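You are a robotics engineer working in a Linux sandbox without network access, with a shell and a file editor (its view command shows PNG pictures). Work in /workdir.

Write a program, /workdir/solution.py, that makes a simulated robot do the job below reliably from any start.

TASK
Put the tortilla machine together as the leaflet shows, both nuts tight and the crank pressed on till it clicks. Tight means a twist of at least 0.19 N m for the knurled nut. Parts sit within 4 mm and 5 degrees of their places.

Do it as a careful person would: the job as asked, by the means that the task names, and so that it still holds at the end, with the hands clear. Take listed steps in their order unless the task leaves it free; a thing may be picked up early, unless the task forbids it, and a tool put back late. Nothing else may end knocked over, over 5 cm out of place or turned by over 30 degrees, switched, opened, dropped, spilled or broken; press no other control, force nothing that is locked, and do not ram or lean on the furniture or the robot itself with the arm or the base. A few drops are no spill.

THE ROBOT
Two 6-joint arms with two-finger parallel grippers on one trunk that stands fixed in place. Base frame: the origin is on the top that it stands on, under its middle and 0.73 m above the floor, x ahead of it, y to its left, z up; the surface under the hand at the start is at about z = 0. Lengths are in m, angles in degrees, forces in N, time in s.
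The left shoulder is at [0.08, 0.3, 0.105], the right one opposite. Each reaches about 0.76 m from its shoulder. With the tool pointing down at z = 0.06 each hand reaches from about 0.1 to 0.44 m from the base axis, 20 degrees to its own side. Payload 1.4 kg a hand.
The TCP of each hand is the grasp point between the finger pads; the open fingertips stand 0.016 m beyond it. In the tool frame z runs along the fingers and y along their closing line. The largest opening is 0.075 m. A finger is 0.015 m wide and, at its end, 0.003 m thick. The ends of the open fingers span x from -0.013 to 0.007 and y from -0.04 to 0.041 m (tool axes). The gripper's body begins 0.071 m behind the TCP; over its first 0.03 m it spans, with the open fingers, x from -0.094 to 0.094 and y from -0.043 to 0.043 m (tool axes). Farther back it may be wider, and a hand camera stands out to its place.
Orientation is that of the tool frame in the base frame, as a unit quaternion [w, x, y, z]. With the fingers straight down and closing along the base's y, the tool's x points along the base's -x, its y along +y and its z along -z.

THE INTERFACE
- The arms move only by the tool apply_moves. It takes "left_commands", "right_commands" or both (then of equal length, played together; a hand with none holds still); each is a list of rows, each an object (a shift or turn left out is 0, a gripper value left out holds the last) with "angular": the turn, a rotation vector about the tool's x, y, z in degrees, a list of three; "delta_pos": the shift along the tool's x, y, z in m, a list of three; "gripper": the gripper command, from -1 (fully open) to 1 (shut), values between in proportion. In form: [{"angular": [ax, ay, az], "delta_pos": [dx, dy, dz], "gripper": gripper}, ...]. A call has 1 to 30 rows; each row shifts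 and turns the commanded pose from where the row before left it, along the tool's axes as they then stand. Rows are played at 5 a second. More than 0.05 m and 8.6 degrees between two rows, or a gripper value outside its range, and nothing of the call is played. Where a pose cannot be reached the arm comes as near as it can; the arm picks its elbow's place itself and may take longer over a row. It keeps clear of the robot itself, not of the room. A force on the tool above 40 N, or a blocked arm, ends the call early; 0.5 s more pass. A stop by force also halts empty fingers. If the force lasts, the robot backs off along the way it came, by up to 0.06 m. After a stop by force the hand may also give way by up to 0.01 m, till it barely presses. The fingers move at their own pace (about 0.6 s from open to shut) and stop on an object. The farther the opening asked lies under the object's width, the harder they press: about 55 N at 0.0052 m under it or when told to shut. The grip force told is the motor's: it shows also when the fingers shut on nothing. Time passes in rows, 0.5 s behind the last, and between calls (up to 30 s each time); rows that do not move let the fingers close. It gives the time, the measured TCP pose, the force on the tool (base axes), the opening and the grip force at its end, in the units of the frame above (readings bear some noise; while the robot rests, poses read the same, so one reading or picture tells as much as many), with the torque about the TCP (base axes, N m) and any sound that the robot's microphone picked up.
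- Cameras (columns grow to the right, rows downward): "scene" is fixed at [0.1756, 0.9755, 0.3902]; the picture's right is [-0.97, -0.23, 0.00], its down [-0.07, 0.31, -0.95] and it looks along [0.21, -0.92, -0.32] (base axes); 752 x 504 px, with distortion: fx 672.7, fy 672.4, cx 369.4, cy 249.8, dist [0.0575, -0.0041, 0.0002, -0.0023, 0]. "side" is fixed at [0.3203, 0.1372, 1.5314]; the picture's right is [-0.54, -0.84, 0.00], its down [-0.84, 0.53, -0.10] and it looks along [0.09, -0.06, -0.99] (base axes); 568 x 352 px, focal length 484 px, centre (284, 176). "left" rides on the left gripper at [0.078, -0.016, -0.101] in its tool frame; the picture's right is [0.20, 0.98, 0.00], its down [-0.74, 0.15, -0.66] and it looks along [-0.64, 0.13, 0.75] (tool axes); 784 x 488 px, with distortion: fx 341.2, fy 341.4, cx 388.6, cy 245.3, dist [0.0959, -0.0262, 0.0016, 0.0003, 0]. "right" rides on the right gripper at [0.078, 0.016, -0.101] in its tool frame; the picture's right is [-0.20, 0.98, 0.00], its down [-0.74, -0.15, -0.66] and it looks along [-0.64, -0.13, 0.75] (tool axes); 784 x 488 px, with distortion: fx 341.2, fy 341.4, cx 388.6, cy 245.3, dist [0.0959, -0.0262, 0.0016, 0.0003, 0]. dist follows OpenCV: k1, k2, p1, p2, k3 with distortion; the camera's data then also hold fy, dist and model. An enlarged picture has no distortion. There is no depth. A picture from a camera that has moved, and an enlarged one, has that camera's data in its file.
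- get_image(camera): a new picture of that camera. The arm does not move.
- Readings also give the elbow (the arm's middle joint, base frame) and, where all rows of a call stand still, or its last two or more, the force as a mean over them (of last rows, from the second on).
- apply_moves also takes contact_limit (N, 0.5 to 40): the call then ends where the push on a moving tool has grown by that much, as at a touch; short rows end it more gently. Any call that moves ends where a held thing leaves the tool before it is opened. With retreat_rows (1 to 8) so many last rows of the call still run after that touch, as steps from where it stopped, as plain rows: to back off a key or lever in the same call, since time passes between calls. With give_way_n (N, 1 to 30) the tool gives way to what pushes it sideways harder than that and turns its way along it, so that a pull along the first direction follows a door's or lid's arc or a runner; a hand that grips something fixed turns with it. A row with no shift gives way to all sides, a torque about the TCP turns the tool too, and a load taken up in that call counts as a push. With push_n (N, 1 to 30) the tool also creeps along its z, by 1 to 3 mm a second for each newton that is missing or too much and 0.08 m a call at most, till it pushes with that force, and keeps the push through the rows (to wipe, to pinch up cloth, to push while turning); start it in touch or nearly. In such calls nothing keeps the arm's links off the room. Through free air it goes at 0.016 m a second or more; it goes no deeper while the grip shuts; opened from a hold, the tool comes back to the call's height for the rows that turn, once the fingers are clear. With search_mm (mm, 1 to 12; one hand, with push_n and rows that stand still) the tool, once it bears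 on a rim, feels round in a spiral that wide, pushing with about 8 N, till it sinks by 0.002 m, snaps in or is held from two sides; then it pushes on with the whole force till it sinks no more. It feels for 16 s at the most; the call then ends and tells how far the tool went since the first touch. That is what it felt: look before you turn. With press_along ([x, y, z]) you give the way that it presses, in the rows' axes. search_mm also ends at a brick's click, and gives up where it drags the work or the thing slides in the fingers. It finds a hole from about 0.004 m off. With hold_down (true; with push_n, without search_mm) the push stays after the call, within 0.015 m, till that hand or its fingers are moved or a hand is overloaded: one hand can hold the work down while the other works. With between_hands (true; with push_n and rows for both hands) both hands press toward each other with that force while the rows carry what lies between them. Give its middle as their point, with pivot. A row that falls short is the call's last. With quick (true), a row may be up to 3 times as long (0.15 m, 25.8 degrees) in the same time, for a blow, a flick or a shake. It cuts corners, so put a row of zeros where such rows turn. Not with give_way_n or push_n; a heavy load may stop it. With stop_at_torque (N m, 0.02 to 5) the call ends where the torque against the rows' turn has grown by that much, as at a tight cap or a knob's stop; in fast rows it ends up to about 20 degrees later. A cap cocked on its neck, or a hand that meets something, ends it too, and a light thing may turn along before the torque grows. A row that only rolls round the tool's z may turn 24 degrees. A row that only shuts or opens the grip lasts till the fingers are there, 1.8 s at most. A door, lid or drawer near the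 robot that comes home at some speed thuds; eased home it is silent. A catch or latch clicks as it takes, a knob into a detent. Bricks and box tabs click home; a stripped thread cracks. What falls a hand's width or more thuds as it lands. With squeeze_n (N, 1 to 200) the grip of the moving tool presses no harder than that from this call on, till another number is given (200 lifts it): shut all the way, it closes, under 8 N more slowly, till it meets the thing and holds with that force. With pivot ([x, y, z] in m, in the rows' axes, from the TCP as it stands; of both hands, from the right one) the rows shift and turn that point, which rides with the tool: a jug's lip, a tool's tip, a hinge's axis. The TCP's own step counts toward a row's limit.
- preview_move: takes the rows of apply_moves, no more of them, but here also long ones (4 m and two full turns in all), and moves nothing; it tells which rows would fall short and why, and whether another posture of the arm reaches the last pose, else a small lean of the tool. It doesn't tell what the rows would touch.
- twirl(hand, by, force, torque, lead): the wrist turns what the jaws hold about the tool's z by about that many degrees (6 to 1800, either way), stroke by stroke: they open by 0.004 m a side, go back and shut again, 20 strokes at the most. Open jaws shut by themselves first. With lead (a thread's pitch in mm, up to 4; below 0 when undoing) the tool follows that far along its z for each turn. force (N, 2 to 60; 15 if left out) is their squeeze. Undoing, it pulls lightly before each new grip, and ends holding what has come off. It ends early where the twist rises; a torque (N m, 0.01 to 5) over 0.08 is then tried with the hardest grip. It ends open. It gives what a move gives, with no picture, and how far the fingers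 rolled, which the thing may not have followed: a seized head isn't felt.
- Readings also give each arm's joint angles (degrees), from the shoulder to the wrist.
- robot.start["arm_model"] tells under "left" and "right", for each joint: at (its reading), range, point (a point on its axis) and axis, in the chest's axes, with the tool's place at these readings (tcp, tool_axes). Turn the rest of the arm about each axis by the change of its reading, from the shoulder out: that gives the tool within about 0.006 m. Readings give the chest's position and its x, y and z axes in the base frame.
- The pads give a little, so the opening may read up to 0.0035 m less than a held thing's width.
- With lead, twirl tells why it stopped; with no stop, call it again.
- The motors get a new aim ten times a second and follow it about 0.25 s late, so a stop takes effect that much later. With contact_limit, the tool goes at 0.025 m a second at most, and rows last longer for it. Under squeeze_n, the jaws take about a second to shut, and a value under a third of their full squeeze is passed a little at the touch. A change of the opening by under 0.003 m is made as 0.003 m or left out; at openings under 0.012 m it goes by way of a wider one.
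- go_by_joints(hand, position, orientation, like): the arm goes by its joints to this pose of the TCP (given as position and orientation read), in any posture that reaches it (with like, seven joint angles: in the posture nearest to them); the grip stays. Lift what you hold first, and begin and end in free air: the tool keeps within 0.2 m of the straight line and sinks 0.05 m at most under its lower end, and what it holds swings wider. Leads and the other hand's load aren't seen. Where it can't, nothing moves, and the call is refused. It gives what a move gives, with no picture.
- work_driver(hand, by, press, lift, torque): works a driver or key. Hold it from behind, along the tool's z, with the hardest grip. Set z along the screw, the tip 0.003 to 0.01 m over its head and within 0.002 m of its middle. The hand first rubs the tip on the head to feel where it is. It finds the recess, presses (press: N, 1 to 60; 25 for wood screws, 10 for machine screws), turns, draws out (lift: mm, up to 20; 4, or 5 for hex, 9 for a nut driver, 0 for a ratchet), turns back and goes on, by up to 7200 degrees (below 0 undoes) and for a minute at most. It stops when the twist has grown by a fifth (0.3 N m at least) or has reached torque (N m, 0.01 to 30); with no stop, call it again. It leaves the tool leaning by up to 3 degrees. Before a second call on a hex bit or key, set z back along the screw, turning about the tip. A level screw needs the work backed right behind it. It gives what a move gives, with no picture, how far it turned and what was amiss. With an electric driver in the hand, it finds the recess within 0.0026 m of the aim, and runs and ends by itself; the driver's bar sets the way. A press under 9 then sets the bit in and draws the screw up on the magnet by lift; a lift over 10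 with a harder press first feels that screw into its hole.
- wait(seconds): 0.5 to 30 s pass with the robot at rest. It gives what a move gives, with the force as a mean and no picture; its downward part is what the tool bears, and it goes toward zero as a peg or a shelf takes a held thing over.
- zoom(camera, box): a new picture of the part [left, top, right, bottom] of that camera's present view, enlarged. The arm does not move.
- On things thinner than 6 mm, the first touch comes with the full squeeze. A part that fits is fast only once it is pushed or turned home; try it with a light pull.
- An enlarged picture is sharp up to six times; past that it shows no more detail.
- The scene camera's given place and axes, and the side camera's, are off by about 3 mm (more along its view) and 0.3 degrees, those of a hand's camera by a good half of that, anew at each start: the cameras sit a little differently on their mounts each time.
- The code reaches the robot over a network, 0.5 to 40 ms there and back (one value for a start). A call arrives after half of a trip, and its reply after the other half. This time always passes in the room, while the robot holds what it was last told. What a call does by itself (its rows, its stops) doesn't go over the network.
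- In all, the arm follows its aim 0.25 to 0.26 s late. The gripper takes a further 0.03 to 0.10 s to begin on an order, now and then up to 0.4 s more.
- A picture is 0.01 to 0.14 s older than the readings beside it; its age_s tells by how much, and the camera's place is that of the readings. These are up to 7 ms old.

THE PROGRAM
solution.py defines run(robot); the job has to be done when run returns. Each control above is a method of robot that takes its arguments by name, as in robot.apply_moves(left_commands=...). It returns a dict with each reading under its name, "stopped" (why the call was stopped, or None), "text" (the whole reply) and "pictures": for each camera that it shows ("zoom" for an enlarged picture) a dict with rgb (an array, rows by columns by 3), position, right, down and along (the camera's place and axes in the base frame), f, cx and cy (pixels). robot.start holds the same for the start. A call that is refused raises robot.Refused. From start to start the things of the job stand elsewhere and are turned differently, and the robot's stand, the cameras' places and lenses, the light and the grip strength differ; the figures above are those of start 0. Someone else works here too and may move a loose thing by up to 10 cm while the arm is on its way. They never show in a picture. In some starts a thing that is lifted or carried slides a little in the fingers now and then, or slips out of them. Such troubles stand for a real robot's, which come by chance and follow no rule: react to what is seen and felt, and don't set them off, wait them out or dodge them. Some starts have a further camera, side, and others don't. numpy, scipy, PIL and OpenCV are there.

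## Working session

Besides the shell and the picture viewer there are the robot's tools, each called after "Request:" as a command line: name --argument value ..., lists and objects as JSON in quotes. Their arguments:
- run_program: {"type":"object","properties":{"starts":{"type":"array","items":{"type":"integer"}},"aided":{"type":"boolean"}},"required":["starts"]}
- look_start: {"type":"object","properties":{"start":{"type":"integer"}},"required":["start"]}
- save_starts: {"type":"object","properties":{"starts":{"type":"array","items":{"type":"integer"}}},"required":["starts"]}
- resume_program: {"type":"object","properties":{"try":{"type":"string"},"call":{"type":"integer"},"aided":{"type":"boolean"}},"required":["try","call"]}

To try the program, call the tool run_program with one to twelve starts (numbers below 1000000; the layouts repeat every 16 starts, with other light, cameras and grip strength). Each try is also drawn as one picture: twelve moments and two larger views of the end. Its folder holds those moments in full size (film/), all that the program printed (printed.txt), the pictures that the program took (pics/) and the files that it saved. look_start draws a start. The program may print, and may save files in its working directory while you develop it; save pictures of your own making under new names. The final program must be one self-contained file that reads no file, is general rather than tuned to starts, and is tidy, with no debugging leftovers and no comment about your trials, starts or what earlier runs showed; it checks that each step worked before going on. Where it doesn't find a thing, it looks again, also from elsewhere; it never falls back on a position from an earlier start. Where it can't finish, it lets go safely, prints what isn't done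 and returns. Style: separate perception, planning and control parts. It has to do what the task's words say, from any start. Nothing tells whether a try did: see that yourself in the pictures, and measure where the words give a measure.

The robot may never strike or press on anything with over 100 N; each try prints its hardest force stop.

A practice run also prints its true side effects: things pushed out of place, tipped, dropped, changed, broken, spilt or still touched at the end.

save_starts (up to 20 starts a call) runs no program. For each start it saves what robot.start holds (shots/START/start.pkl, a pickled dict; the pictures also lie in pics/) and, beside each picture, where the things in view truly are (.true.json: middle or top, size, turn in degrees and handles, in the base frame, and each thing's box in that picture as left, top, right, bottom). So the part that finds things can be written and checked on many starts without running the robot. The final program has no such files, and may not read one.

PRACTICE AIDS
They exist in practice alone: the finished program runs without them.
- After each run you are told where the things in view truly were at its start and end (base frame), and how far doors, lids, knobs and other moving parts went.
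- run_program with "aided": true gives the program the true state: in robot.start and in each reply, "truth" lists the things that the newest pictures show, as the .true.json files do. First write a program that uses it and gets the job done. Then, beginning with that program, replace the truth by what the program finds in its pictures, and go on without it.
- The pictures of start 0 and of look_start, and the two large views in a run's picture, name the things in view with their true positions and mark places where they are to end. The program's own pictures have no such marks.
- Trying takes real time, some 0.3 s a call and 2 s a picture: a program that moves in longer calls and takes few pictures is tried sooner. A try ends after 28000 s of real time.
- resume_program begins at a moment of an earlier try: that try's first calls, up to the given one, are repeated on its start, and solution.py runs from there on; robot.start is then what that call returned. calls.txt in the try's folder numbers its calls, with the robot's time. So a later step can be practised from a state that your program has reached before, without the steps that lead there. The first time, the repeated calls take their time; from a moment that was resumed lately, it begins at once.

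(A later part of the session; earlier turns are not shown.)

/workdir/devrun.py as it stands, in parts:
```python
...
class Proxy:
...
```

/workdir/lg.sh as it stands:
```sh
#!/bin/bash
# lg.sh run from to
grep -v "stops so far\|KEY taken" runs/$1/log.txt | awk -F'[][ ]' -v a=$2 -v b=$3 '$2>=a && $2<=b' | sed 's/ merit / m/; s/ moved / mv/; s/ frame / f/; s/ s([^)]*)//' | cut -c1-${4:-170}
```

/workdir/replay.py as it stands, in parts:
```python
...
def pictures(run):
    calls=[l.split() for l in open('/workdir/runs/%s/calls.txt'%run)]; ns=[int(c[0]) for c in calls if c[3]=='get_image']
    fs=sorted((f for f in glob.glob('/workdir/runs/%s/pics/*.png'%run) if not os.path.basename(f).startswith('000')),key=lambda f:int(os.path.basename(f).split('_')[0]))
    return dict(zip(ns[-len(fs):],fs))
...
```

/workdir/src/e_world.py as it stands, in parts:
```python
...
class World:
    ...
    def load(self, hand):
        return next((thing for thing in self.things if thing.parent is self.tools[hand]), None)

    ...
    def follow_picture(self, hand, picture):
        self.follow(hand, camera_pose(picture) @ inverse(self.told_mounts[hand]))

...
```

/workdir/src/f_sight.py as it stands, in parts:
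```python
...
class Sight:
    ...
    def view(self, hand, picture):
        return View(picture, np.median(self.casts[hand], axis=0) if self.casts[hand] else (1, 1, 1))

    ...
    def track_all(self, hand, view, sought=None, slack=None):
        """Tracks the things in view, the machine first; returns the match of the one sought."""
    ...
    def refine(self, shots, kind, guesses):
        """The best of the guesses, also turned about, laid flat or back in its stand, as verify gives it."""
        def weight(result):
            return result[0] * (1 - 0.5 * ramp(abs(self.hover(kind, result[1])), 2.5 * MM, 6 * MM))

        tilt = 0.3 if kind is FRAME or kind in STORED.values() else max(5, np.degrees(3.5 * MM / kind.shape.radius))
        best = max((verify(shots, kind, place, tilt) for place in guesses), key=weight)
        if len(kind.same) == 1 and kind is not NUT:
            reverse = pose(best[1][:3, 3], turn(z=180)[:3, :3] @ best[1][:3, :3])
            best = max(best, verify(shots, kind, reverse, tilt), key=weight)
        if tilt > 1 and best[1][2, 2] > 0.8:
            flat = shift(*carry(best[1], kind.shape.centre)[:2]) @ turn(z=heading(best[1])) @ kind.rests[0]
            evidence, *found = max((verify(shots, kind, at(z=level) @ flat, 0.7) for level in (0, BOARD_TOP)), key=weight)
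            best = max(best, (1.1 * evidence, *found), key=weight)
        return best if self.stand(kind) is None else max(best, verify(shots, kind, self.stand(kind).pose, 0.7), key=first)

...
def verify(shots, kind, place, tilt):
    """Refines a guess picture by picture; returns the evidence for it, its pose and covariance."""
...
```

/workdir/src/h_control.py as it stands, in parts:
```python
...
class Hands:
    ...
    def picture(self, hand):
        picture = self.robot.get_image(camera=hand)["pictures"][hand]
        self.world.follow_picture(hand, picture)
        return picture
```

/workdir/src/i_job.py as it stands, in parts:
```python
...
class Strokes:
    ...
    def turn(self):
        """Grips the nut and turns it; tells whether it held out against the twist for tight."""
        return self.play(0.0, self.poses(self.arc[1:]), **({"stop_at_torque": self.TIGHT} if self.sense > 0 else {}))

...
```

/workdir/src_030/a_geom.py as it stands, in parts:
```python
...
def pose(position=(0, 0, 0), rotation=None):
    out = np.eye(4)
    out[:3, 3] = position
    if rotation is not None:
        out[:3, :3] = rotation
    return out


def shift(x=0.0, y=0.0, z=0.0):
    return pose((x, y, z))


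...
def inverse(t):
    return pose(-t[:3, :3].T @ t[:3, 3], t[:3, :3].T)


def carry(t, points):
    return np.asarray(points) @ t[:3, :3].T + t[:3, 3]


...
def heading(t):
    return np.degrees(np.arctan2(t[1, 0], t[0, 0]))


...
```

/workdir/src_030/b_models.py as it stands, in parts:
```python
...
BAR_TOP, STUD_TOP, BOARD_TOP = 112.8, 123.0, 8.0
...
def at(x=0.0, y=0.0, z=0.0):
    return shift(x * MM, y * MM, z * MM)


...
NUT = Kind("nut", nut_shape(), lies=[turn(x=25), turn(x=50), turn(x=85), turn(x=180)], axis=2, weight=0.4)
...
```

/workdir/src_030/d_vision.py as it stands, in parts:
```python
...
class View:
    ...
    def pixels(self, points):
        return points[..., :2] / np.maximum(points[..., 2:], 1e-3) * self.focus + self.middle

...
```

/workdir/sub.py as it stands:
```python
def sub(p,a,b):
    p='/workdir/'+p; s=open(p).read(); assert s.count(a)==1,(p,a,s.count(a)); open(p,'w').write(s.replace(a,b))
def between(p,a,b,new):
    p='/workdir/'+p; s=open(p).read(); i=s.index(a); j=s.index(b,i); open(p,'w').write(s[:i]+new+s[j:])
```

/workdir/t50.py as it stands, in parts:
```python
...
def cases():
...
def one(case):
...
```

```bash
cd /workdir && cat dl.py replay.py devtools.py | head -120; diff src_030/f_sight.py src/f_sight.py
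```

```text
"""dev loader: executes the src pieces"""
import glob,pickle,json,time,sys
for f in sorted(glob.glob('/workdir/src/*.py')): exec(compile(open(f).read(),f,'exec'))
from mont import mont
np.set_printoptions(precision=2,suppress=True,linewidth=190)

import ctypes
def one_thread():
        lib=ctypes.CDLL(p)
        for n in ('scipy_openblas_set_num_threads64_','scipy_openblas_set_num_threads','openblas_set_num_threads','openblas_set_num_threads64_'):
            if hasattr(lib,n): getattr(lib,n)(1)
one_thread()
"""offline replay of a dev run from a checkpoint: the code gets the recorded replies and pictures"""
from t31 import *
import glob,tempfile
def pictures(run):
    calls=[l.split() for l in open('/workdir/runs/%s/calls.txt'%run)]; ns=[int(c[0]) for c in calls if c[3]=='get_image']
    fs=sorted((f for f in glob.glob('/workdir/runs/%s/pics/*.png'%run) if not os.path.basename(f).startswith('000')),key=lambda f:int(os.path.basename(f).split('_')[0]))
    return dict(zip(ns[-len(fs):],fs))
def picture(f):
    p=json.load(open(f[:-3]+'json')); p['rgb']=cv2.imread(f)[...,::-1].copy(); return p
class End(BaseException): pass
class Fake:
    class Refused(Exception): pass
    def __init__(s,run,n,end):
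        s.mv={m[0]:m[2] for m in moves(run)}; s.pics=pictures(run); s.n=n; s.end=end; s.start=None; s.last=s.mv[max(k for k in s.mv if k<=n)]
    def apply_moves(s,**k):
        if s.n+1 in s.mv: s.n+=1; s.last=s.mv[s.n]
        else: s.last=dict(s.last,stopped=None)
        CUR['r'].n=s.n; return s.last
    def get_image(s,camera):
        s.n=min(k for k in s.pics if k>s.n and camera in s.pics[k]); CUR['r'].n=s.n
        if s.n>s.end: raise End
        return {'pictures':{camera:picture(s.pics[s.n])}}
def replay(run,cp,end,what=None):
    fake=Fake(run,cp,end); os.makedirs('/workdir/runs/rp',exist_ok=True); os.chdir('/workdir/runs/rp')
    for f in ('log.txt','moves.pkl'):
        if os.path.exists(f): os.remove(f)
    job=begin(fake,(run,cp))
    try:
        if what: what(job)
        else: job.assemble()
    except End: pass
    os.chdir('/workdir'); return job
if __name__=='__main__': replay(sys.argv[1],int(sys.argv[2]),int(sys.argv[3]))
from truth import *
def overlay(view,items,rot=True):
    """items: (shape, place in camera, colour)"""
    im=view.rgb[...,::-1].copy(); S=16
    for shape,place,col in items:
        ch=facing_edges(shape,inverse(place)[:3,3]); ch=ch[in_sight(view,shape,place,shape.points[ch],())]
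        for p in view.pixels(carry(place,shape.points[ch])):
            cv2.circle(im,(int(p[0]*S),int(p[1]*S)),8,col,-1,cv2.LINE_AA,4)
    return im[::-1,::-1].copy() if rot else im
def world_overlay(world,hand,view):
    back=inverse(world.cameras[hand].pose)
    return overlay(view,[(t.kind.shape,back@t.pose,(0,255,0)) for t in world.things]+[(gripper_shape(world.tools[hand].opening),back@world.tools[hand].pose,(0,255,255))])
def compare(world,tr):
    items=[truth_pose(t) for t in tr]; out=[]
    for k,T in items:
        if k is None: continue
        c=[t for t in world.all(k)]
        if not c: out.append('%s MISSING'%k.name); continue
        d=lambda t:carry(t.pose,k.shape.centre)-carry(T,k.shape.centre)
        t=min(c,key=lambda t:np.linalg.norm(d(t)))
        out.append('%s %s %.0f'%(k.name.split()[-1] if 'roller' not in k.name else k.name[:4],(d(t)*1e3).round().astype(int),gap(nearest_twin(k,T,t.pose),t.pose)[1])+(' !!!' if np.linalg.norm(d(t))>0.015 else ''))
    return '; '.join(out)
def truth_list(s):
    T={}
    for f in glob.glob(f'/workdir/shots/{s%16}/pics/*.true.json'):
        j=json.load(open(f)); j=j['things'] if isinstance(j,dict) else j
        for t in j:
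            if 'centre' in t: T[t['name'],tuple(t['centre'])]=t
    out=list(T.values())
    if s%16==14 and sum(t['name']=='knurled nut' for t in out)<2: out.append({'name':'knurled nut','centre':[0.289,0.1,0.016],'yaw':0})
    return out
def survey_log(s): return pickle.load(open(glob.glob(f'/workdir/runs/01[45]_start{s}/log.pkl')[0],'rb'))
69c69,70
<         return [(gripper_at(round(tool.opening / MM)), back @ tool.pose, (0.7 if name == hand else 8) * MM)
---
>         margins = {hand: 0.7, other_hand(hand): 3 if self.world.load(other_hand(hand)) else 8}
>         return [(gripper_at(round(tool.opening / MM)), back @ tool.pose, margins[name] * MM)
89c90
<         found, least = self.fit(hand, view, thing), self.FAIR if isinstance(thing.parent, Tool) else self.GOOD
---
>         found, least = self.fit(hand, view, thing), self.FAIR if thing.held else self.GOOD
259c260
<             for rests in (kind.rests[:1], kind.rests[1:]):
---
>             for rests in [kind.rests] if self.world.all(BOARD) else (kind.rests[:1], kind.rests[1:]):
```

```bash
cd /workdir && sed -i "s#glob.glob('/workdir/src/\*.py')#glob.glob('/workdir/'+__import__('os').environ.get('SRC','src')+'/*.py')#" dl.py && head -4 dl.py && sed -i 's/SRC_PLACEHOLDER//' t50.py && SRC=src_030 timeout 560 python t50.py 029_start66 029_start1013 2>&1 | cut -c1-160; cat src/d_vision.py
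```

```text
"""dev loader: executes the src pieces"""
import glob,pickle,json,time,sys
for f in sorted(glob.glob('/workdir/'+__import__('os').environ.get('SRC','src')+'/*.py')): exec(compile(open(f).read(),f,'exec'))
from mont import mont
rt66 276 nut (7 shots 16s) mid [280 295  12] tilt 0 grasp 4.6 true 278 297 16
1013 54 crank (3 shots 3s) mid [ 297 -327   18] tilt 1 grasp 1.6 true [('crank', [298, -324, 18], -15.0, 90)]
1013 71 slide (3 shots 6s) mid [ 387 -114   27] tilt 2 grasp 0.0 true [('slide', [388, -113, 25], -99.0, 2)]
1013 88 lid (3 shots 3s) mid [ 523 -409   23] tilt 7 grasp 3.0 true [('lid', [524, -406, 23], 48.0, 7), ('slide', [388, -113, 25], -99.0, 2)]
1013 105 hopper (3 shots 5s) mid [ 482 -186   39] tilt 8 grasp 0.9 true [('hopper', [482, -183, 39], -99.0, 8), ('lid', [524, -406, 23], 48.0, 7)]
1013 151 gear guard (3 shots 7s) mid [462 390  10] tilt 103 grasp None true [('guard', [437, 378, 34], 180.0, 85)]
1013 169 nut (3 shots 4s) mid [342 189  10] tilt 0 grasp None true [('nut', [339, 188, 16], 113.0, 180), ('nut', [289, 200, 16], -90.0, 0)]
1013 187 nut (3 shots 4s) mid [324 162   7] tilt 25 grasp None true [('nut', [339, 188, 16], 113.0, 180), ('nut', [318, 160, 14], 84.0, 140)]
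1013 204 bearing bar (3 shots 5s) mid [401 167  21] tilt 0 grasp 3.0 true [('bar', [396, 166, 22], -87.0, 0), ('bar', [440, 188, 22], -90.0, 0)]
1013 221 bearing bar (3 shots 4s) mid [477 233  21] tilt 1 grasp 2.2 true [('bar', [396, 166, 22], -87.0, 0), ('bar', [472, 234, 22], -168.0, 0)]
1013 242 blue roller (3 shots 5s) mid [335 352  33] tilt 1 grasp None true [('roller', [376, 353, 35], 0.0, 90), ('roller', [330, 352, 31], -180.0, 90)]


# =============================================================================
# Perception: matching a model to one picture
# =============================================================================

DICE = np.random.default_rng(0)

# Hue (degrees in Lab), its spread, and the range of saturation of each coloured tone.
TONES = {"red": (36, 9, 0.68, 2.0), "brown": (44, 12, 0.3, 0.62), "blue": (279, 18, 0.32, 2.0),
         "yellow": (87, 8, 0.6, 2.0), "brass": (78, 16, 0.5, 2.0), "wood": (72, 8, 0.27, 0.48)}


def ramp(values, start, end):
    return np.clip((values - start) / (end - start), 0, 1)


class View:
    """A picture without distortion, and what is read from it."""

    WAYS = 8

    def __init__(self, picture, cast=(1, 1, 1)):
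        rgb = picture["rgb"]
        self.height, self.width = rgb.shape[:2]
        self.focus = np.array([picture["f"], picture.get("fy", picture["f"])])
        self.middle = np.array([picture["cx"], picture["cy"]]) - 0.5
        lens = np.array([[self.focus[0], 0, self.middle[0]], [0, self.focus[1], self.middle[1]], [0, 0, 1]])
        us, vs = cv2.initUndistortRectifyMap(lens, np.array(picture.get("dist", np.zeros(5)), float), None, lens,
                                             (self.width, self.height), cv2.CV_32FC1)
        self.valid = (us > 3) & (us < self.width - 4) & (vs > 3) & (vs < self.height - 4)
        self.valid[:3] = self.valid[-3:] = self.valid[:, :3] = self.valid[:, -3:] = False
        self.rgb = cv2.remap(rgb, us, vs, cv2.INTER_CUBIC, borderMode=cv2.BORDER_REPLICATE)
        balanced = self.rgb.astype(np.float32) / np.float32(255 * np.asarray(cast))
        self.lab = cv2.GaussianBlur(cv2.cvtColor(balanced.clip(0, 1), cv2.COLOR_RGB2Lab), (0, 0), 0.7)

    def pixels(self, points):
        return points[..., :2] / np.maximum(points[..., 2:], 1e-3) * self.focus + self.middle

    def cells(self, points):
        """Row and column of points in the camera's axes; points outside fall on the border."""
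        uv = self.pixels(points) + 0.5
        return (np.clip(uv[..., 1], 0, self.height - 1).astype(np.intp),
                np.clip(uv[..., 0], 0, self.width - 1).astype(np.intp))

    def tones(self, names, cells=...):
        """How well each pixel, or each of those given, fits each tone, from 0 to 1."""
        light, a, b = np.moveaxis(cv2.GaussianBlur(self.lab, (0, 0), 0.8)[cells], -1, 0)
        saturation, hue = np.sqrt(a * a + b * b) / (light + 16), np.degrees(np.arctan2(b, a))

        def fit(name):
            if name in TONES:
                middle, width, low, high = TONES[name]
                return (ramp(180 - np.abs(np.abs(hue - middle) - 180), 2 * width, width)
                        * ramp(saturation, low - 0.1, low) * ramp(saturation, high + 0.1, high))
            if name == "black":
                return ramp(light, 40, 28)
            grey = ramp(saturation, 0.33, 0.22) * ramp(-a / (light + 16), 0.1, 0.05)
            return grey * ramp(light, *{"white": (20, 34), "steel": (12, 22)}[name])

        return np.array([fit(name) for name in names], np.float32).reshape(len(names), *light.shape)

    def slope(self, cells):
        return np.hypot(*(cv2.Sobel(self.lab[..., 0], cv2.CV_32F, *order, scale=1 / 8)[cells] for order in ((1, 0), (0, 1))))

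    def edge_map(self, reach):
        """For each way an edge can run, whether one runs that way within reach pixels."""
        dx, dy = (cv2.Sobel(self.lab, cv2.CV_32F, *order, scale=1 / 8) for order in ((1, 0), (0, 1)))
        xx, yy, xy = (cv2.GaussianBlur(m @ np.ones(3, np.float32), (0, 0), 1.2) for m in (dx * dx, dy * dy, dx * dy))
        power = np.hypot(xx - yy, 2 * xy)
        way = np.arctan2(2 * xy, xx - yy) + np.pi
        layers = np.zeros((self.WAYS, self.height, self.width), np.float32)
        for k in range(self.WAYS):
            layer = power / (power + 3) * ramp(np.cos(way - 2 * np.pi * k / self.WAYS), 0.55, 0.9)
            layers[k] = cv2.GaussianBlur(cv2.dilate(layer, np.ones((reach | 1, reach | 1), np.uint8)), (0, 0), reach / 3)
        return layers - 0.7 * layers.mean(axis=0)

    def free_of(self, covers):
        """The pixels that none of the shapes, given with their poses before the camera, covers."""
        mask = np.zeros((self.height, self.width), np.uint8)
        for shape, place in covers:
            for solid in shape.solids:
                corners = carry(place, solid.corners)
                if corners[:, 2].max() > 0.01:
                    corners[:, 2] = np.maximum(corners[:, 2], 0.005)
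                    cv2.fillConvexPoly(mask, cv2.convexHull(np.round(self.pixels(corners)).astype(np.int32)), 1)
        return self.valid & (cv2.dilate(mask, np.ones((5, 5), np.uint8)) == 0)


def facing_edges(shape, eye):
    rays = eye - shape.points
    first, second = np.sum(rays * shape.normal1, axis=1) > 0, np.sum(rays * shape.normal2, axis=1) > 0
    return np.flatnonzero(np.where(shape.sharp, first | second, first ^ second))


def facing_spots(shape, eye):
    """Spots of a known tone that face the eye; polished steel shows its tone on top alone."""
    facing = np.sum(unit(eye - shape.spots) * shape.spot_normals, axis=1) > 0.2
    mirror = (shape.spot_tones == "steel") & (shape.spot_normals[:, 2] < 0.5)
    return np.flatnonzero(facing & ~mirror & (shape.spot_tones != ""))


def in_sight(view, shape, place, points, covers):
    """Which of the shape's points the picture shows."""
    seen = carry(place, points)
    shown = (seen[:, 2] > 0.02) & view.valid[view.cells(seen)]
    shown[shown] = ~shape.hides(inverse(place)[:3, 3], points[shown])
    for other, where, grow in covers:
        back = inverse(where)
        shown[shown] = ~other.hides(back[:3, 3], carry(back, seen[shown]), grow)
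    return shown


class Edges:
    """The model's visible edges at one pose, and the picture's contrast across each."""

    def __init__(self, view, shape, place, covers, reach):
        chosen = facing_edges(shape, inverse(place)[:3, 3])
        seen = carry(place, shape.points[chosen])
        step = view.pixels(seen + shape.length[chosen, None] * shape.along[chosen] @ place[:3, :3].T) - view.pixels(seen)
        size = np.minimum(np.linalg.norm(step, axis=1), 12)
        keep = np.diff(np.floor(np.r_[0, np.cumsum(size)] / 3)) > 0
        keep[keep] = in_sight(view, shape, place, shape.points[chosen[keep]], covers)
        chosen, seen, along = chosen[keep], seen[keep], unit(step[keep])
        self.reach, self.size, self.pixels = reach, np.maximum(size[keep], 3), view.pixels(seen)
        across = np.c_[-along[:, 1], along[:, 0]]
        rate = np.c_[across, -np.sum(across * seen[:, :2], axis=1) / seen[:, 2]] * view.focus[0] / seen[:, 2:]
        rate = rate @ place[:3, :3]
        self.rates = np.c_[rate, np.cross(shape.points[chosen], rate)]
        if len(chosen):
            line = self.pixels[:, None] + np.arange(-reach - 1, reach + 2)[None, :, None] * across[:, None]
            strips = [cv2.remap(view.lab, (line + aside * along[:, None]).astype(np.float32), None, cv2.INTER_LINEAR,
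                                borderMode=cv2.BORDER_REPLICATE) for aside in (-1.5, 0, 1.5)]
            profile = sum(strips) / 3
            contrast = np.linalg.norm(profile[:, 2:] - profile[:, :-2], axis=2) / 2
            lengthwise = np.linalg.norm(strips[2] - strips[0], axis=2)[:, 1:-1] / 3
            self.contrast = contrast * ramp(lengthwise / (contrast + 0.5), 0.6, 0.25)
            before, here, after = contrast[:, :-2], contrast[:, 1:-1], contrast[:, 2:]
            peak = (here > before) & (here >= after) & (here > 0.8)
            self.offsets = (np.arange(1 - reach, reach)
                            + peak * 0.5 * (before - after) / np.minimum(before - 2 * here + after, -1e-6))
            self.strength = peak * np.minimum(self.contrast[:, 1:-1] / 3, 1.5) ** 1.5

    def best_twist(self, start, cov):
        """Tries twists at random, ever nearer to the best, for the one that lies on most contrast."""
        some = np.arange(0, len(self.rates), max(1, len(self.rates) // 250))
        merit = np.minimum(self.contrast[some] / 3, 1)
        merit -= merit.mean(axis=1, keepdims=True)
        best = start
        for k in range(6):
            soft = cv2.GaussianBlur(merit, (0, 1), max(0.7, self.reach / 10 * 0.7 ** k), sigmaY=0.01)
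            soft[:, [0, -1]] = 0
            twists = best + DICE.normal(size=(1200, 6)) @ np.linalg.cholesky(cov + 1e-14 * np.eye(6)).T
            twists[0] = best
            cells = np.clip(twists @ self.rates[some].T + self.reach + 0.5, 0, 2 * self.reach).astype(np.intp)
            order = np.argsort(-soft[np.arange(len(some)), cells].mean(axis=1))[:40]
            best, cov = twists[order[0]], 0.8 * np.cov(twists[order].T) + 0.05 * cov
        return best

    def pair(self, twist, blur, aside=0.0):
        """The offset of the picture's edge that goes with each sample, and the trust in it."""
        pull = self.strength * np.exp(-0.5 * ((self.offsets - (self.rates @ twist + aside)[:, None]) / blur) ** 2)
        total = pull.sum(axis=1)
        nearest = self.offsets[np.arange(len(pull)), pull.argmax(axis=1)]
        offsets = nearest if blur < 1.6 else (pull * self.offsets).sum(axis=1) / (total + 1e-9)
        return offsets, total / (total + 0.15)


class Match:
    """A fitted pose before the camera, what the edges tell about it, and how well they fit."""

    def __init__(self, place, knowledge=np.zeros((6, 6))):
        self.place, self.knowledge, self.pull = place, knowledge, np.zeros(6)
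        self.support = self.tint = self.clutter = self.length = self.reach = 0.0
        self.taken = False

    @property
    def merit(self):
        return self.support * ramp(self.tint, -0.1, 0.75) * ramp(self.clutter, 1.5, 0.1) * ramp(self.length, 10, 50)

    @property
    def evidence(self):
        """The length of edge (pixels) that fits better than it would by chance."""
        return (self.merit - 0.4) * self.length

    def credible(self, least):
        """The wider the search was, the better a match has to be."""
        return self.merit > least + 0.13 * ramp(self.reach, 8, 30)


def match(view, shape, guess, cov, covers=(), known=False):
    """Fits the shape's edges to the picture, from a guess with the given covariance; a known thing may lie in the dark."""
    prior, place, reach = np.linalg.inv(cov), guess, None
    edges = Edges(view, shape, place, covers, 2)
    if len(edges.size) < 8:
        return Match(guess)
    widest = int(np.clip(2.8 * np.sqrt(np.mean(np.sum(edges.rates @ cov * edges.rates, axis=1))), 6, 56))
    for reach in sorted({widest, max(widest // 2, 5), max(widest // 4, 5), 4}, reverse=True) + [4]:
        edges = Edges(view, shape, place, covers, reach)
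        if len(edges.size) < 8:
            return Match(guess)
        rates, moved, twist = edges.rates, to_twist(inverse(guess) @ place), np.zeros(6)
        if reach > 7:
            twist = edges.best_twist(twist, np.linalg.inv(prior + rates.T @ rates / len(rates) / (reach / 3.5) ** 2))
        for blur in np.geomspace(max(reach / 7, 1.3), max(reach / 12, 0.8), 5):
            offsets, trust = edges.pair(twist, blur)
            weights = trust * edges.size / 8 / blur ** 2
            knowledge = rates.T @ (rates * weights[:, None])
            twist = np.linalg.solve(knowledge + prior, rates.T @ (weights * offsets) - prior @ moved)
        place = place @ from_twist(twist)
    found = Match(place)
    found.knowledge, found.pull = knowledge, rates.T @ (weights * (offsets - rates @ twist))
    found.support = np.average(edges.pair(twist, 0.7)[1], weights=edges.size)
    found.length, found.reach = edges.size.sum(), widest
    spots = facing_spots(shape, inverse(place)[:3, 3])
    spots = spots[in_sight(view, shape, place, shape.spots[spots], covers)]
    cells = rows, columns = view.cells(carry(place, shape.spots[spots]))
    names, which = np.unique(shape.spot_tones[spots], return_inverse=True)
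    fits = np.maximum(view.tones(names, cells)[which, np.arange(len(spots))], known * 0.65 * ramp(view.lab[cells][:, 0], 28, 12))
    telling = np.where(shape.spot_tones[spots] == "black", 20.0, 1.0)
    found.tint = np.average(fits, weights=telling) if len(fits) > 3 else 0.6
    inner = np.linalg.norm(np.c_[columns, rows][:, None] - edges.pixels, axis=2).min(axis=1, initial=99) > 3.5
    inner &= (shape.spot_tones[spots] != "steel") | (shape.spot_normals[spots, 2] > 0.999)
    found.clutter = np.sum(ramp(view.slope(cells)[inner], 2, 4)) / (inner.sum() + 3)
    return found


@functools.lru_cache(maxsize=None)
def sketch(shape, bearing, rise, edge_count=56, spot_count=16):
    """A few edge samples and spots that show when the shape is seen from that direction."""
    bearing, rise = np.radians([bearing, rise])
    eye = shape.centre + 0.3 * np.array([np.cos(bearing) * np.cos(rise), np.sin(bearing) * np.cos(rise), np.sin(rise)])
    edges, spots = facing_edges(shape, eye), facing_spots(shape, eye)
    edges, spots = edges[~shape.hides(eye, shape.points[edges])], spots[~shape.hides(eye, shape.spots[spots])]
    if not len(spots):
        spots = np.flatnonzero(shape.spot_tones != "")
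    lengths = np.cumsum(shape.length[edges])
    return (edges[np.searchsorted(lengths, (np.arange(edge_count) + 0.5) / edge_count * lengths[-1])],
            spots[np.arange(spot_count) * len(spots) // spot_count])


def scan(view, camera, kind, rest, area, free, count=3):
    """The likeliest places on the table for a part lying that way, by its tones and edges."""
    shape, back = kind.shape, inverse(camera)
    step = float(np.clip(shape.radius / 13, 2.5 * MM, 10 * MM))
    grid = np.stack(np.meshgrid(*(np.arange(*ends, step) for ends in area), [4 * MM]), axis=-1).reshape(-1, 3)
    names, counts = np.unique(shape.spot_tones[shape.spot_tones != ""], return_counts=True)
    tones = np.where(free, view.tones(names), np.nan)
    tone_of = np.searchsorted(names, shape.spot_tones).clip(0, len(names) - 1)
    middles = carry(back, grid + carry(rest, shape.centre))
    near = max(3, int(0.8 * shape.radius * view.focus[0] / 0.3)) | 1
    hint = cv2.blur(np.nan_to_num(tones[counts.argmax()]), (near, near))[view.cells(middles)]
    inside = np.all(np.abs(view.pixels(middles) - view.middle) < view.middle + near / 2, axis=1)
    grid = grid[inside & (hint > 0.04) & (middles[:, 2] > 0.04) & (np.linalg.norm(middles, axis=1) < 0.52)]
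    if not len(grid):
        return []
    edges = np.where(free, view.edge_map(max(3, int(1.3 * step * view.focus[0] / 0.3))), np.nan)
    round_one = kind.axis is not None and abs(rest[2, kind.axis]) > 0.99
    sweep = 360 / len(kind.same) if abs(rest[2, 2]) > 0.99 else 360
    found = []
    for yaw in [0] if round_one else np.linspace(0, sweep, int(np.radians(sweep) * shape.radius / step / 1.7), False):
        way = turn(z=yaw) @ rest
        rays = unit((camera[:3, 3] - grid - carry(way, shape.centre)) @ way[:3, :3])
        codes = (np.round(np.degrees(np.arctan2(rays[:, 1], rays[:, 0])) / 15) * 100
                 + np.round(np.degrees(np.arcsin(rays[:, 2])) / 15) + 50).astype(int)
        codes, which = np.unique(codes, return_inverse=True)
        sketches = [sketch(shape, code // 100 * 15, (code % 100 - 50) * 15) for code in codes]
        origins, before = (grid @ back[:3, :3].T).astype(np.float32), back @ way
        spots = np.array([s[1] for s in sketches])[which]
        tint = seen_mean(tones[(tone_of[spots], *view.cells(carry(before, shape.spots)[spots] + origins[:, None]))])
        good = np.flatnonzero(tint > 0.4)
        samples = np.array([s[0] for s in sketches])[which[good]]
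        scores = edge_fit(view, edges, shape, before, samples, origins[good]) * ramp(tint[good], 0.1, 0.8)
        found += [(scores[k], pose(grid[good[k]]) @ way) for k in np.argsort(-scores)[:60]]
    best = []
    for score, place in sorted(found, key=lambda entry: -entry[0]):
        if score > 0.12 and len(best) < count and not any(alike(kind, place, other) for _, other in best):
            best.append((score, place))
    return best


def edge_fit(view, edges, shape, place, samples, shifts):
    """For each shift of the shape before the camera, how well its edge samples lie on the picture's edges."""
    seen = carry(place, shape.points)[samples] + shifts[:, None]
    along = (shape.along @ place[:3, :3].T)[samples]
    run = along[..., :2] - seen[..., :2] * along[..., 2:] / seen[..., 2:]
    ways = np.round(np.arctan2(run[..., 1], run[..., 0]) / np.pi * View.WAYS).astype(np.intp) % View.WAYS
    return seen_mean(edges[(ways, *view.cells(seen))])


def seen_mean(values):
    """The mean of each row over the samples in sight; rows that are largely hidden count less."""
    shown = np.isfinite(values).sum(axis=1)
    return np.nansum(values, axis=1) / np.maximum(shown, 0.6 * values.shape[1])


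def alike(kind, a, b, leeway=1.0):
    apart = np.linalg.norm(carry(a, kind.shape.centre) - carry(b, kind.shape.centre))
    return (apart < leeway * (0.2 * kind.shape.radius + 5 * MM)
            and gap(nearest_twin(kind, a, b), b)[1] < 20 * leeway)
```

```bash
cd /workdir && cat > t55.py <<'E'
"""offline: candidates of a re-search"""
import t50,dl
from t50 import *
_v=dl.verify
def v(shots,kind,place,tilt):
    out=_v(shots,kind,place,tilt)
    if kind is NUT:
        f=lambda T:'%s t%.0f'%((carry(T,kind.shape.centre)*1e3).round().astype(int),np.degrees(np.arccos(T[2,2])))
        print('  ',len(shots),f(place),'%.1f ->'%tilt,f(out[1]),'ev %.2f'%out[0])
    return out
dl.verify=v
sys.argv=['',sys.argv[1]]+sys.argv[2:]
n=int(sys.argv.pop())
for c in t50.cases():
    if c[2]==n: print(t50.one(c))
E
python t55.py 029_start66 276; python t55.py 029_start1013 169;  python t55.py 029_start1013 187; grep -n "get_image" runs/029_start1013/calls.txt | awk '$1+0>158 && $1+0<172' | head
```

```text
   7 [280 295  14] t25 13.8 -> [278 295  16] t31 ev 0.08
   7 [283 295  12] t0 13.8 -> [282 295  10] t1 ev 0.34
   7 [283 295  15] t50 13.8 -> [279 295  17] t38 ev 0.16
   7 [280 297  14] t25 13.8 -> [282 295  10] t2 ev 0.43
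   7 [280 297  15] t50 13.8 -> [280 296  15] t38 ev 0.07
   7 [280 295  15] t50 13.8 -> [279 295  17] t38 ev 0.12
   7 [275 292  12] t0 13.8 -> [281 295  10] t1 ev 0.30
   7 [585 320  17] t85 13.8 -> [585 320  17] t85 ev -0.50
   7 [282 295   8] t0 0.7 -> [283 296   8] t0 ev 0.36
   7 [282 295  16] t0 0.7 -> [279 296  15] t0 ev 0.06
rt66 276 nut (7 shots 12s) mid [283 295   9] tilt 2 grasp None true 278 297 16
   3 [341 187  14] t25 13.8 -> [341 190  15] t36 ev 0.49
   3 [344 189  12] t0 13.8 -> [344 189   8] t1 ev 0.50
   3 [336 187  12] t0 13.8 -> [339 191  18] t32 ev 0.35
   3 [341 189  14] t25 13.8 -> [340 190  17] t33 ev 0.46
   3 [341 189  15] t50 13.8 -> [342 189  14] t40 ev 0.39
   3 [351 192  12] t0 13.8 -> [340 190  16] t33 ev 0.50
   3 [341 187  14] t25 13.8 -> [340 190  16] t35 ev 0.53
   3 [344 189  15] t50 13.8 -> [341 190  16] t36 ev 0.56
   3 [341 190   7] t0 0.7 -> [344 189   8] t0 ev 0.63
   3 [341 190  15] t0 0.7 -> [340 190  14] t0 ev 0.51
1013 169 nut (3 shots 5s) mid [340 186  17] tilt 35 grasp 2.1 true [('nut', [339, 188, 16], 113.0, 180), ('nut', [289, 200, 16], -90.0, 0)]
   3 [317 163  14] t25 13.8 -> [321 164  10] t21 ev 0.20
   3 [319 161  12] t0 13.8 -> [324 162   7] t25 ev 0.15
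   3 [319 161  15] t50 13.8 -> [324 162   7] t30 ev 0.28
   3 [322 161  14] t25 13.8 -> [324 162   7] t29 ev 0.32
   3 [317 163  15] t50 13.8 -> [325 162   7] t30 ev 0.27
   3 [327 163  12] t0 13.8 -> [324 162   7] t25 ev 0.18
   3 [319 163  14] t25 13.8 -> [324 163   7] t39 ev 0.75
   3 [322 166  15] t50 13.8 -> [324 163   7] t39 ev 0.71
1013 187 nut (3 shots 4s) mid [322 163  10] tilt 39 grasp 6.8 true [('nut', [339, 188, 16], 113.0, 180), ('nut', [318, 160, 14], 84.0, 140)]
161:161 309.4 s get_image
165:165 315.5 s get_image
167:167 318.2 s get_image
169:169 321.4 s get_image
171:171 330.6 s get_image
```

```bash
cd /workdir && cat crop.py && ./lg.sh 029_start66 225 300 150 | head -50; grep -n -i "nut" runs/029_start66/*.txt | grep -v "log.txt" | head
```

```text
"""crop.py run call:x0,y0,x1,y1[:o] ... (coordinates as in the overlay; o = overlay instead of raw)"""
import sys,cv2,numpy as np,glob,os
def pictures(run):
    calls=[l.split() for l in open('/workdir/runs/%s/calls.txt'%run)]; ns=[int(c[0]) for c in calls if c[3]=='get_image']
    fs=sorted((f for f in glob.glob('/workdir/runs/%s/pics/*.png'%run) if not os.path.basename(f).startswith('000')),key=lambda f:int(os.path.basename(f).split('_')[0]))
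    return dict(zip(ns[-len(fs):],fs))
ims=[]; box=None
for a in sys.argv[1:]:
    if '_start' in a or a=='rp': run=a; continue
    f,*b=a.split(':')
    if b and ',' in b[0]: box=list(map(int,b[0].split(',')))
    x0,y0,x1,y1=box
    im=(cv2.imread('runs/%s/ov/%04d.jpg'%(run,int(f))) if 'o' in b else cv2.imread(pictures(run)[int(f)])[::-1,::-1])[y0:y1,x0:x1]
    s=min(500/im.shape[1],400/im.shape[0]); im=cv2.resize(im,None,fx=s,fy=s,interpolation=cv2.INTER_CUBIC); cv2.putText(im,f,(5,20),0,0.6,(255,0,255),2); ims.append(im)
H,W=max(i.shape[0] for i in ims),max(i.shape[1] for i in ims); ims=[np.pad(i,((0,H-i.shape[0]),(0,W-i.shape[1]),(0,0))) for i in ims]
while len(ims)>3 and len(ims)%3: ims.append(ims[0]*0)
cv2.imwrite('v/a.jpg',np.vstack([np.hstack(ims[i:i+3]) for i in range(0,len(ims),3)]))
[225 429s]  look l bearing bar m0.86  mv(0.0 -0.1 0.0|0.0 0.0 0.1) at (0.3 -68.5 86.6|-0.1 -0.1 -0.4) blue 0.81/598
[227 433s]  look l bearing bar m0.82  mv(0.0 0.0 -0.0|0.0 -0.0 -0.0) at (0.4 -68.5 86.6|-0.1 -0.1 -0.4) whit 0.89/319
[227 433s] screwed ['(0.4 -68.5 86.6|-0.1 -0.1 -0.4)', '(0.4 69.0 86.9|0.6 0.1 0.2)']
[227 433s]  misfit 0.35
[227 433s] DONE nut (0.1 -68.1 113.3|-0.0 -0.0 -163.7)
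[227 433s] == checkpoint nut cpu 127 mem 327
[229 441s]  look l nut m0.84  mv(-0.6 -0.6 0.0|-0.0 0.0 -0.0) at (20.5 168.4 7.0|0.5 -0.6 -0.4) fram 0.75/768
[231 443s]  look l nut m0.85  mv(-0.0 0.0 0.2|-0.0 0.0 -0.1) at (20.5 168.4 7.2|0.4 -0.6 -0.5) fram 0.77/1315
[231 443s] approach nut left c1.1 rel0.0 w24.8 (-3.3 -1.9 20.0|-44.1 164.5 3.9)
[234 448s]  fingers l 0.0 -> 22.4 F 52.5
[236 450s]  look l nut m0.83  mv(-0.8 1.2 0.0|0.2 0.3 0.5) at (18.9 170.0 33.8|0.5 -0.0 -0.2) fram 0.75/1185
[238 454s]  look l nut m0.85  mv(0.5 0.3 -0.0|0.0 0.2 0.3) at (-1.4 65.9 139.3|0.1 0.2 -44.9) blue 0.83/909
[241 457s]  look l nut m0.85  mv(0.0 0.3 0.2|-0.0 0.1 -0.0) at (0.1 67.8 126.4|-0.1 0.1 -45.2) blue 0.85/905
[243 460s]  lower 7.0->-1.0: 3.3 [ 3. -1.  4.]
[247 472s]  wiggle False
[249 473s]  look l nut m0.84  mv(-0.2 -0.2 0.0|0.1 0.0 -0.0) at (-0.2 68.0 122.4|-0.2 -0.9 -45.1) blue 0.85/896
[252 476s]  look l nut m0.01 NOT TAKEN mv(0.0 0.0 -0.0|0.0 0.0 -0.0) at (-0.2 67.9 119.2|-0.2 -0.9 -45.1) blue 0.85/896
[253 482s]  lookout True [50. -2. 95. 68. 75. 60.]
[254 482s]  look r nut m0.02 NOT TAKEN mv(0.0 0.0 0.0|-0.0 0.0 -0.0) at (-0.2 67.9 119.2|-0.2 -0.9 -45.1) bear 0.71/372
[255 486s] PRINT nut: the nut is not where it was
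[255 486s] FAILED nut 
[255 486s] == checkpoint nut cpu 134 mem 327
[255 486s] look again nut
[257 488s]  look l nut m0.02 NOT TAKEN mv(0.0 -0.0 0.0|0.0 0.0 -0.0) at (-0.2 67.9 119.2|-0.2 -0.9 -45.1) fram 0.74/932
[260 495s]  look r nut m0.00 NOT TAKEN mv(0.0 -0.0 0.0|0.0 0.0 -0.0) at (-0.2 67.9 119.2|-0.2 -0.9 -45.1) -
[260 495s] search [327. 197. 119.] ['nut']
[276 529s] searched; missing []
[276 529s] approach: no grasp
[276 529s] approach: no grasp
[276 529s] PRINT nut: the nut cannot be gripped where it lies
[276 529s] FAILED nut 
[276 529s] == checkpoint nut cpu 147 mem 327
[276 529s] approach: no grasp
[276 529s] approach: no grasp
[276 529s] PRINT nut: the nut cannot be gripped where it lies
[276 529s] FAILED nut 
[276 529s] == checkpoint nut cpu 148 mem 327
[276 529s] approach: no grasp
[276 529s] approach: no grasp
[276 529s] PRINT nut: the nut cannot be gripped where it lies
[276 529s] FAILED nut 
[276 529s] == checkpoint nut cpu 149 mem 327
[276 529s] approach: no grasp
[276 529s] approach: no grasp
[276 529s] PRINT nut: the nut cannot be gripped where it lies
[276 529s] FAILED nut 
[276 529s] == checkpoint nut cpu 151 mem 327
[276 529s] approach: no grasp
[276 529s] approach: no grasp
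[276 529s] PRINT nut: the nut cannot be gripped where it lies
runs/029_start66/printed.txt:1:nut: the nut is not where it was
runs/029_start66/printed.txt:2:nut: the nut cannot be gripped where it lies
runs/029_start66/printed.txt:3:nut: the nut cannot be gripped where it lies
runs/029_start66/printed.txt:4:nut: the nut cannot be gripped where it lies
runs/029_start66/printed.txt:5:nut: the nut cannot be gripped where it lies
runs/029_start66/printed.txt:6:nut: the nut cannot be gripped where it lies
```

```bash
cd /workdir && grep get_image runs/029_start66/calls.txt | awk '$1>258 && $1<278{printf $1" "}'; python - <<'E'
from t50 import *
run='029_start66'
class R: start=None; Refused=Exception
job=load('runs/%s/st/276.pkl'%run,Proxy(R)); w=job.world; s=job.sight
ims=[]
for n,f in sorted(pictures(run).items()):
    if 260<n<=276:
        hand='left' if 'left' in f else 'right'; p=picture(f); w.follow_picture(hand,p); view=s.view(hand,p); s.track_all(hand,view)
        c=view.pixels(carry(inverse(w.cameras[hand].pose),np.array([.280,.295,.012]))).astype(int)
        im=np.pad(view.rgb[...,::-1],((40,40),(40,40),(0,0)))[max(c[1],0):c[1]+80,max(c[0],0):c[0]+80]
        if im.shape[:2]==(80,80): ims.append(cv2.resize(im[::-1,::-1],None,fx=3,fy=3,interpolation=cv2.INTER_CUBIC))
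cv2.imwrite('v/a.jpg',np.hstack(ims))
E
```

```text
260 263 265 267 269 271 273 276 
```

View /workdir/v/a.jpg

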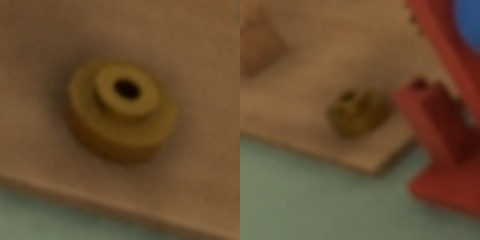

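```bash
cd /workdir && cat > p11.py <<'E'
from sub import *
sub('src/f_sight.py','''        if tilt > 1 and best[1][2, 2] > 0.8:
            flat = shift(*carry(best[1], kind.shape.centre)[:2]) @ turn(z=heading(best[1])) @ kind.rests[0]
            evidence, *found = max((verify(shots, kind, at(z=level) @ flat, 0.7) for level in (0, BOARD_TOP)), key=weight)
''','''        if tilt > 1 and abs(best[1][2, 2]) > 0.7:
            spot = shift(*carry(best[1], kind.shape.centre)[:2]) @ turn(z=heading(best[1]))
            flats = [at(z=level) @ spot @ rest for level in (0, BOARD_TOP) for rest in kind.rests if abs(rest[2, 2]) > 0.999]
            evidence, *found = max((verify(shots, kind, flat, 0.7) for flat in flats), key=weight)
''')
E
python p11.py; python t55.py 029_start66 276 | tail -5; python t55.py 029_start1013 169 | tail -5;  python t55.py 029_start1013 187 | tail -5; cat t49.py
```

```text
   7 [282 295   8] t0 0.7 -> [283 296   8] t0 ev 0.36
   7 [282 295   8] t180 0.7 -> [285 293   8] t180 ev 0.15
   7 [282 295  16] t0 0.7 -> [279 296  15] t0 ev 0.07
   7 [282 295  16] t180 0.7 -> [282 294  15] t180 ev 0.34
rt66 276 nut (7 shots 12s) mid [282 295  15] tilt 180 grasp None true 278 297 16
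   3 [341 190   7] t0 0.7 -> [344 189   8] t0 ev 0.63
   3 [341 190   8] t180 0.7 -> [346 188   9] t180 ev 1.16
   3 [341 190  15] t0 0.7 -> [340 190  14] t0 ev 0.51
   3 [341 190  16] t180 0.7 -> [342 189  15] t180 ev 1.22
1013 169 nut (3 shots 5s) mid [343 189  15] tilt 180 grasp None true [('nut', [339, 188, 16], 113.0, 180), ('nut', [289, 200, 16], -90.0, 0)]
   3 [324 163   8] t0 0.7 -> [323 163   7] t0 ev -0.20
   3 [324 163   8] t180 0.7 -> [328 162   8] t180 ev -0.13
   3 [324 163  16] t0 0.7 -> [318 164  15] t0 ev -0.28
   3 [324 163  16] t180 0.7 -> [321 163  15] t180 ev -0.27
1013 187 nut (3 shots 5s) mid [322 163  10] tilt 39 grasp 6.8 true [('nut', [339, 188, 16], 113.0, 180), ('nut', [318, 160, 14], 84.0, 140)]
from t25 import *
import resource
for run in sys.argv[1:]:
    t0=time.process_time()
    s,w,si,shots=offline(run); S=shots[1:9]+shots[10:]
    a=resource.getrusage(0).ru_maxrss/1e3
    si.discover_missing(S); si.discover_rack([shots[0],shots[9]])
    print(run,compare(w,truth_list(s%16)),w.rack[:2,3].round(3),'mem %.0f %.0f cpu %.0f'%(a,resource.getrusage(0).ru_maxrss/1e3,time.process_time()-t0))
    del shots,S,si,w
```

```bash
cd /workdir && cat > p12.py <<'E'
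from sub import *
sub('src/f_sight.py','''        if len(kind.same) == 1 and kind is not NUT:
            reverse = pose(best[1][:3, 3], turn(z=180)[:3, :3] @ best[1][:3, :3])
            best = max(best, verify(shots, kind, reverse, tilt), key=weight)
''','''        if len(kind.same) == 1:
            reverse = best[1] @ (at(z=20) @ turn(x=180) if kind is NUT else pose(rotation=best[1][:3, :3].T) @ turn(z=180)
                                 @ pose(rotation=best[1][:3, :3]))
            best = max(best, verify(shots, kind, reverse, tilt), key=weight)
''')
sub('src/f_sight.py','''            reverse = best[1] @ (at(z=20) @ turn(x=180) if kind is NUT else pose(rotation=best[1][:3, :3].T) @ turn(z=180)
                                 @ pose(rotation=best[1][:3, :3]))
''','''            reverse = best[1] @ (at(z=20) @ turn(x=180) if kind is NUT else turn(*180 * best[1][2, :3]))
''')
E
python p12.py; grep -n "def turn" -A4 src/a_geom.py; python t55.py 029_start1013 187 | tail -6; cat t25.py | head -20; (timeout 500 python t49.py 029_start68 029_start70 029_start73 > o1.txt & timeout 500 python t49.py 029_start76 029_start78 028_start79 > o2.txt; wait; cat o1.txt o2.txt | cut -c1-420)
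```

```text
44:def turn(x=0.0, y=0.0, z=0.0):
45-    """The pose that turns by a rotation vector given in degrees."""
46-    return pose(rotation=cv2.Rodrigues(np.radians([x, y, z]))[0])
47-
48-
--
137:def turned(axis, profile, *tone, centre=(0, 0), sides=24, **options):
138-    """A solid of revolution; its profile lists (level along the axis, radius)."""
139-    return Solid(np.vstack([circle(axis, centre, r, level, sides) for level, r in profile]), *tone, **options)
140-
141-
   3 [324 160  11] t141 13.8 -> [324 160  11] t139 ev 0.83
   3 [324 160   8] t0 0.7 -> [323 162   7] t0 ev -0.22
   3 [324 160   8] t180 0.7 -> [328 161   7] t180 ev -0.18
   3 [324 160  16] t0 0.7 -> [317 164  15] t0 ev -0.23
   3 [324 160  16] t180 0.7 -> [321 163  15] t180 ev -0.26
1013 187 nut (3 shots 5s) mid [322 160  13] tilt 139 grasp None true [('nut', [339, 188, 16], 113.0, 180), ('nut', [318, 160, 14], 84.0, 140)]
"""offline survey from a run's pictures"""
from devtools import *
import resource,dl
from PIL import Image
def run_pics(run,hand=None):
    out=[]
    for f in sorted(glob.glob(f'runs/{run}/pics/*.json')):
        if 'true' in f: continue
        j=json.load(open(f)); j['rgb']=np.array(Image.open(f[:-4]+'png').convert('RGB')); out.append((f.split('/')[-1][:-5],j))
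    return out
def offline(run):
    s=int(run.split('start')[1]); P=run_pics(run); P0=[p for p in P if p[0].startswith('000')]; P=P[len(P0):]
    st=dict(pickle.load(open(f'shots/{s%16}/start.pkl','rb')))
    w=World(st); si=Sight(w,st); shots=[]
    for n,p in P[:18]:
        h=n.split('_')[1]; w.follow_picture(h,p); w.tools[h].opening=0.0
        w.follow(other_hand(h),forward(other_hand(h),Worker.PARK))
        si.calibrate(h,p); shots.append(Shot(si,h,si.view(h,p)))
    return s,w,si,shots
if __name__=='__main__':
029_start68 frame [-2 -2  0] 1; whit [-7 -1  2] 1; blue [-7 -1  2] 1; bar [-4  0  0] 2; bar [-3 -2 -1] 9; guard [-7  1  0] 1; hopper [ 0 -3 -1] 0; lid [ 2 -7 -1] 1; slide [-2 -4  2] 0; nut [-5  0 -1] 0; nut [-5 -2 -1] 1; crank [-1 -5  0] 1; board [-6  0  0] 1; board [ 0 -5  0] 0 [ 0.81 -0.37] mem 386 390 cpu 62
029_start70 frame [2 1 0] 0; whit [-1  1  2] 1; blue [-1  1  2] 1; bar [ 1  1 -1] 1; bar [2 1 0] 10; guard [0 2 0] 0; hopper [ 5  0 -2] 2; lid [ 9 -3 -3] 1; slide [ 8 -1  0] 1; nut [0 2 0] 1; nut [ 1  1 -1] 0; crank [ 4 -1 -1] 0; board [0 1 0] 0; board [ 3 -1  0] 0 [ 0.82 -0.42] mem 390 390 cpu 70
029_start73 frame [-2  2  0] 0; whit [-4  3  1] 1; blue [-4  3  2] 0; bar [-3  4  0] 1; bar [-1  2 -1] 3; guard [-3  4  0] 1; hopper [ 0  0 -1] 2; lid [ 0 -1 -1] 0; slide [-1  3  0] 1; nut [ 0  4 -2] 1; nut [-2  3 -2] 1; crank [-1  0  0] 0; board [-3  3  0] 0; board [-2 -1  0] 0 [ 0.82 -0.33] mem 390 390 cpu 65
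029_start76 frame [ 3  3 -1] 1; whit [-1  5  1] 1; blue [-1  3  2] 1; bar [ 2  6 -1] 1; bar [ 2  5 -1] 1; guard [ 0  6 -1] 2; hopper [ 9  2 -2] 2; lid [10  0 -1] 1; slide [6 3 1] 1; nut [ 2  6 -2] 0; nut [ 1  4 -1] 0; crank [10  0 -2] 1; board [7 8 0] 1; board [0 5 0] 1 [ 0.83 -0.22] mem 383 388 cpu 62
029_start78 frame [-3 -2  0] 0; whit [-5 -1  2] 1; blue [-5 -1  2] 0; bar [-4 -2  0] 2; bar [-3 -2 -1] 2; guard [-4 -1  0] 0; hopper [-3 -4 -1] 2; lid [ 1 -8 -4] 1; slide [-4 -4  1] 1; nut [-4 -1 -1] 0; crank [-3 -4  0] 1; board [-4 -1  0] 0; board [-3 -4  0] 0; nut [-4 -1 -9] 1 [ 0.81 -0.42] mem 405 405 cpu 66
028_start79 frame [-1  0  0] 0; whit [-4  1  1] 0; blue [-4  1  2] 1; bar [-2  2 -1] 1; bar [0 1 0] 10; guard [-3  2  0] 1; hopper [ 1  0 -1] 1; lid [ 4 -1 -2] 1; slide [ 0 -1  1] 1; nut [-94  42   5] 0 !!!; nut [-2  0  0] 0; crank [ 2 -1  0] 2; board [-3  1  0] 1; board [0 0 0] 1 [ 0.81 -0.37] mem 410 410 cpu 79
```

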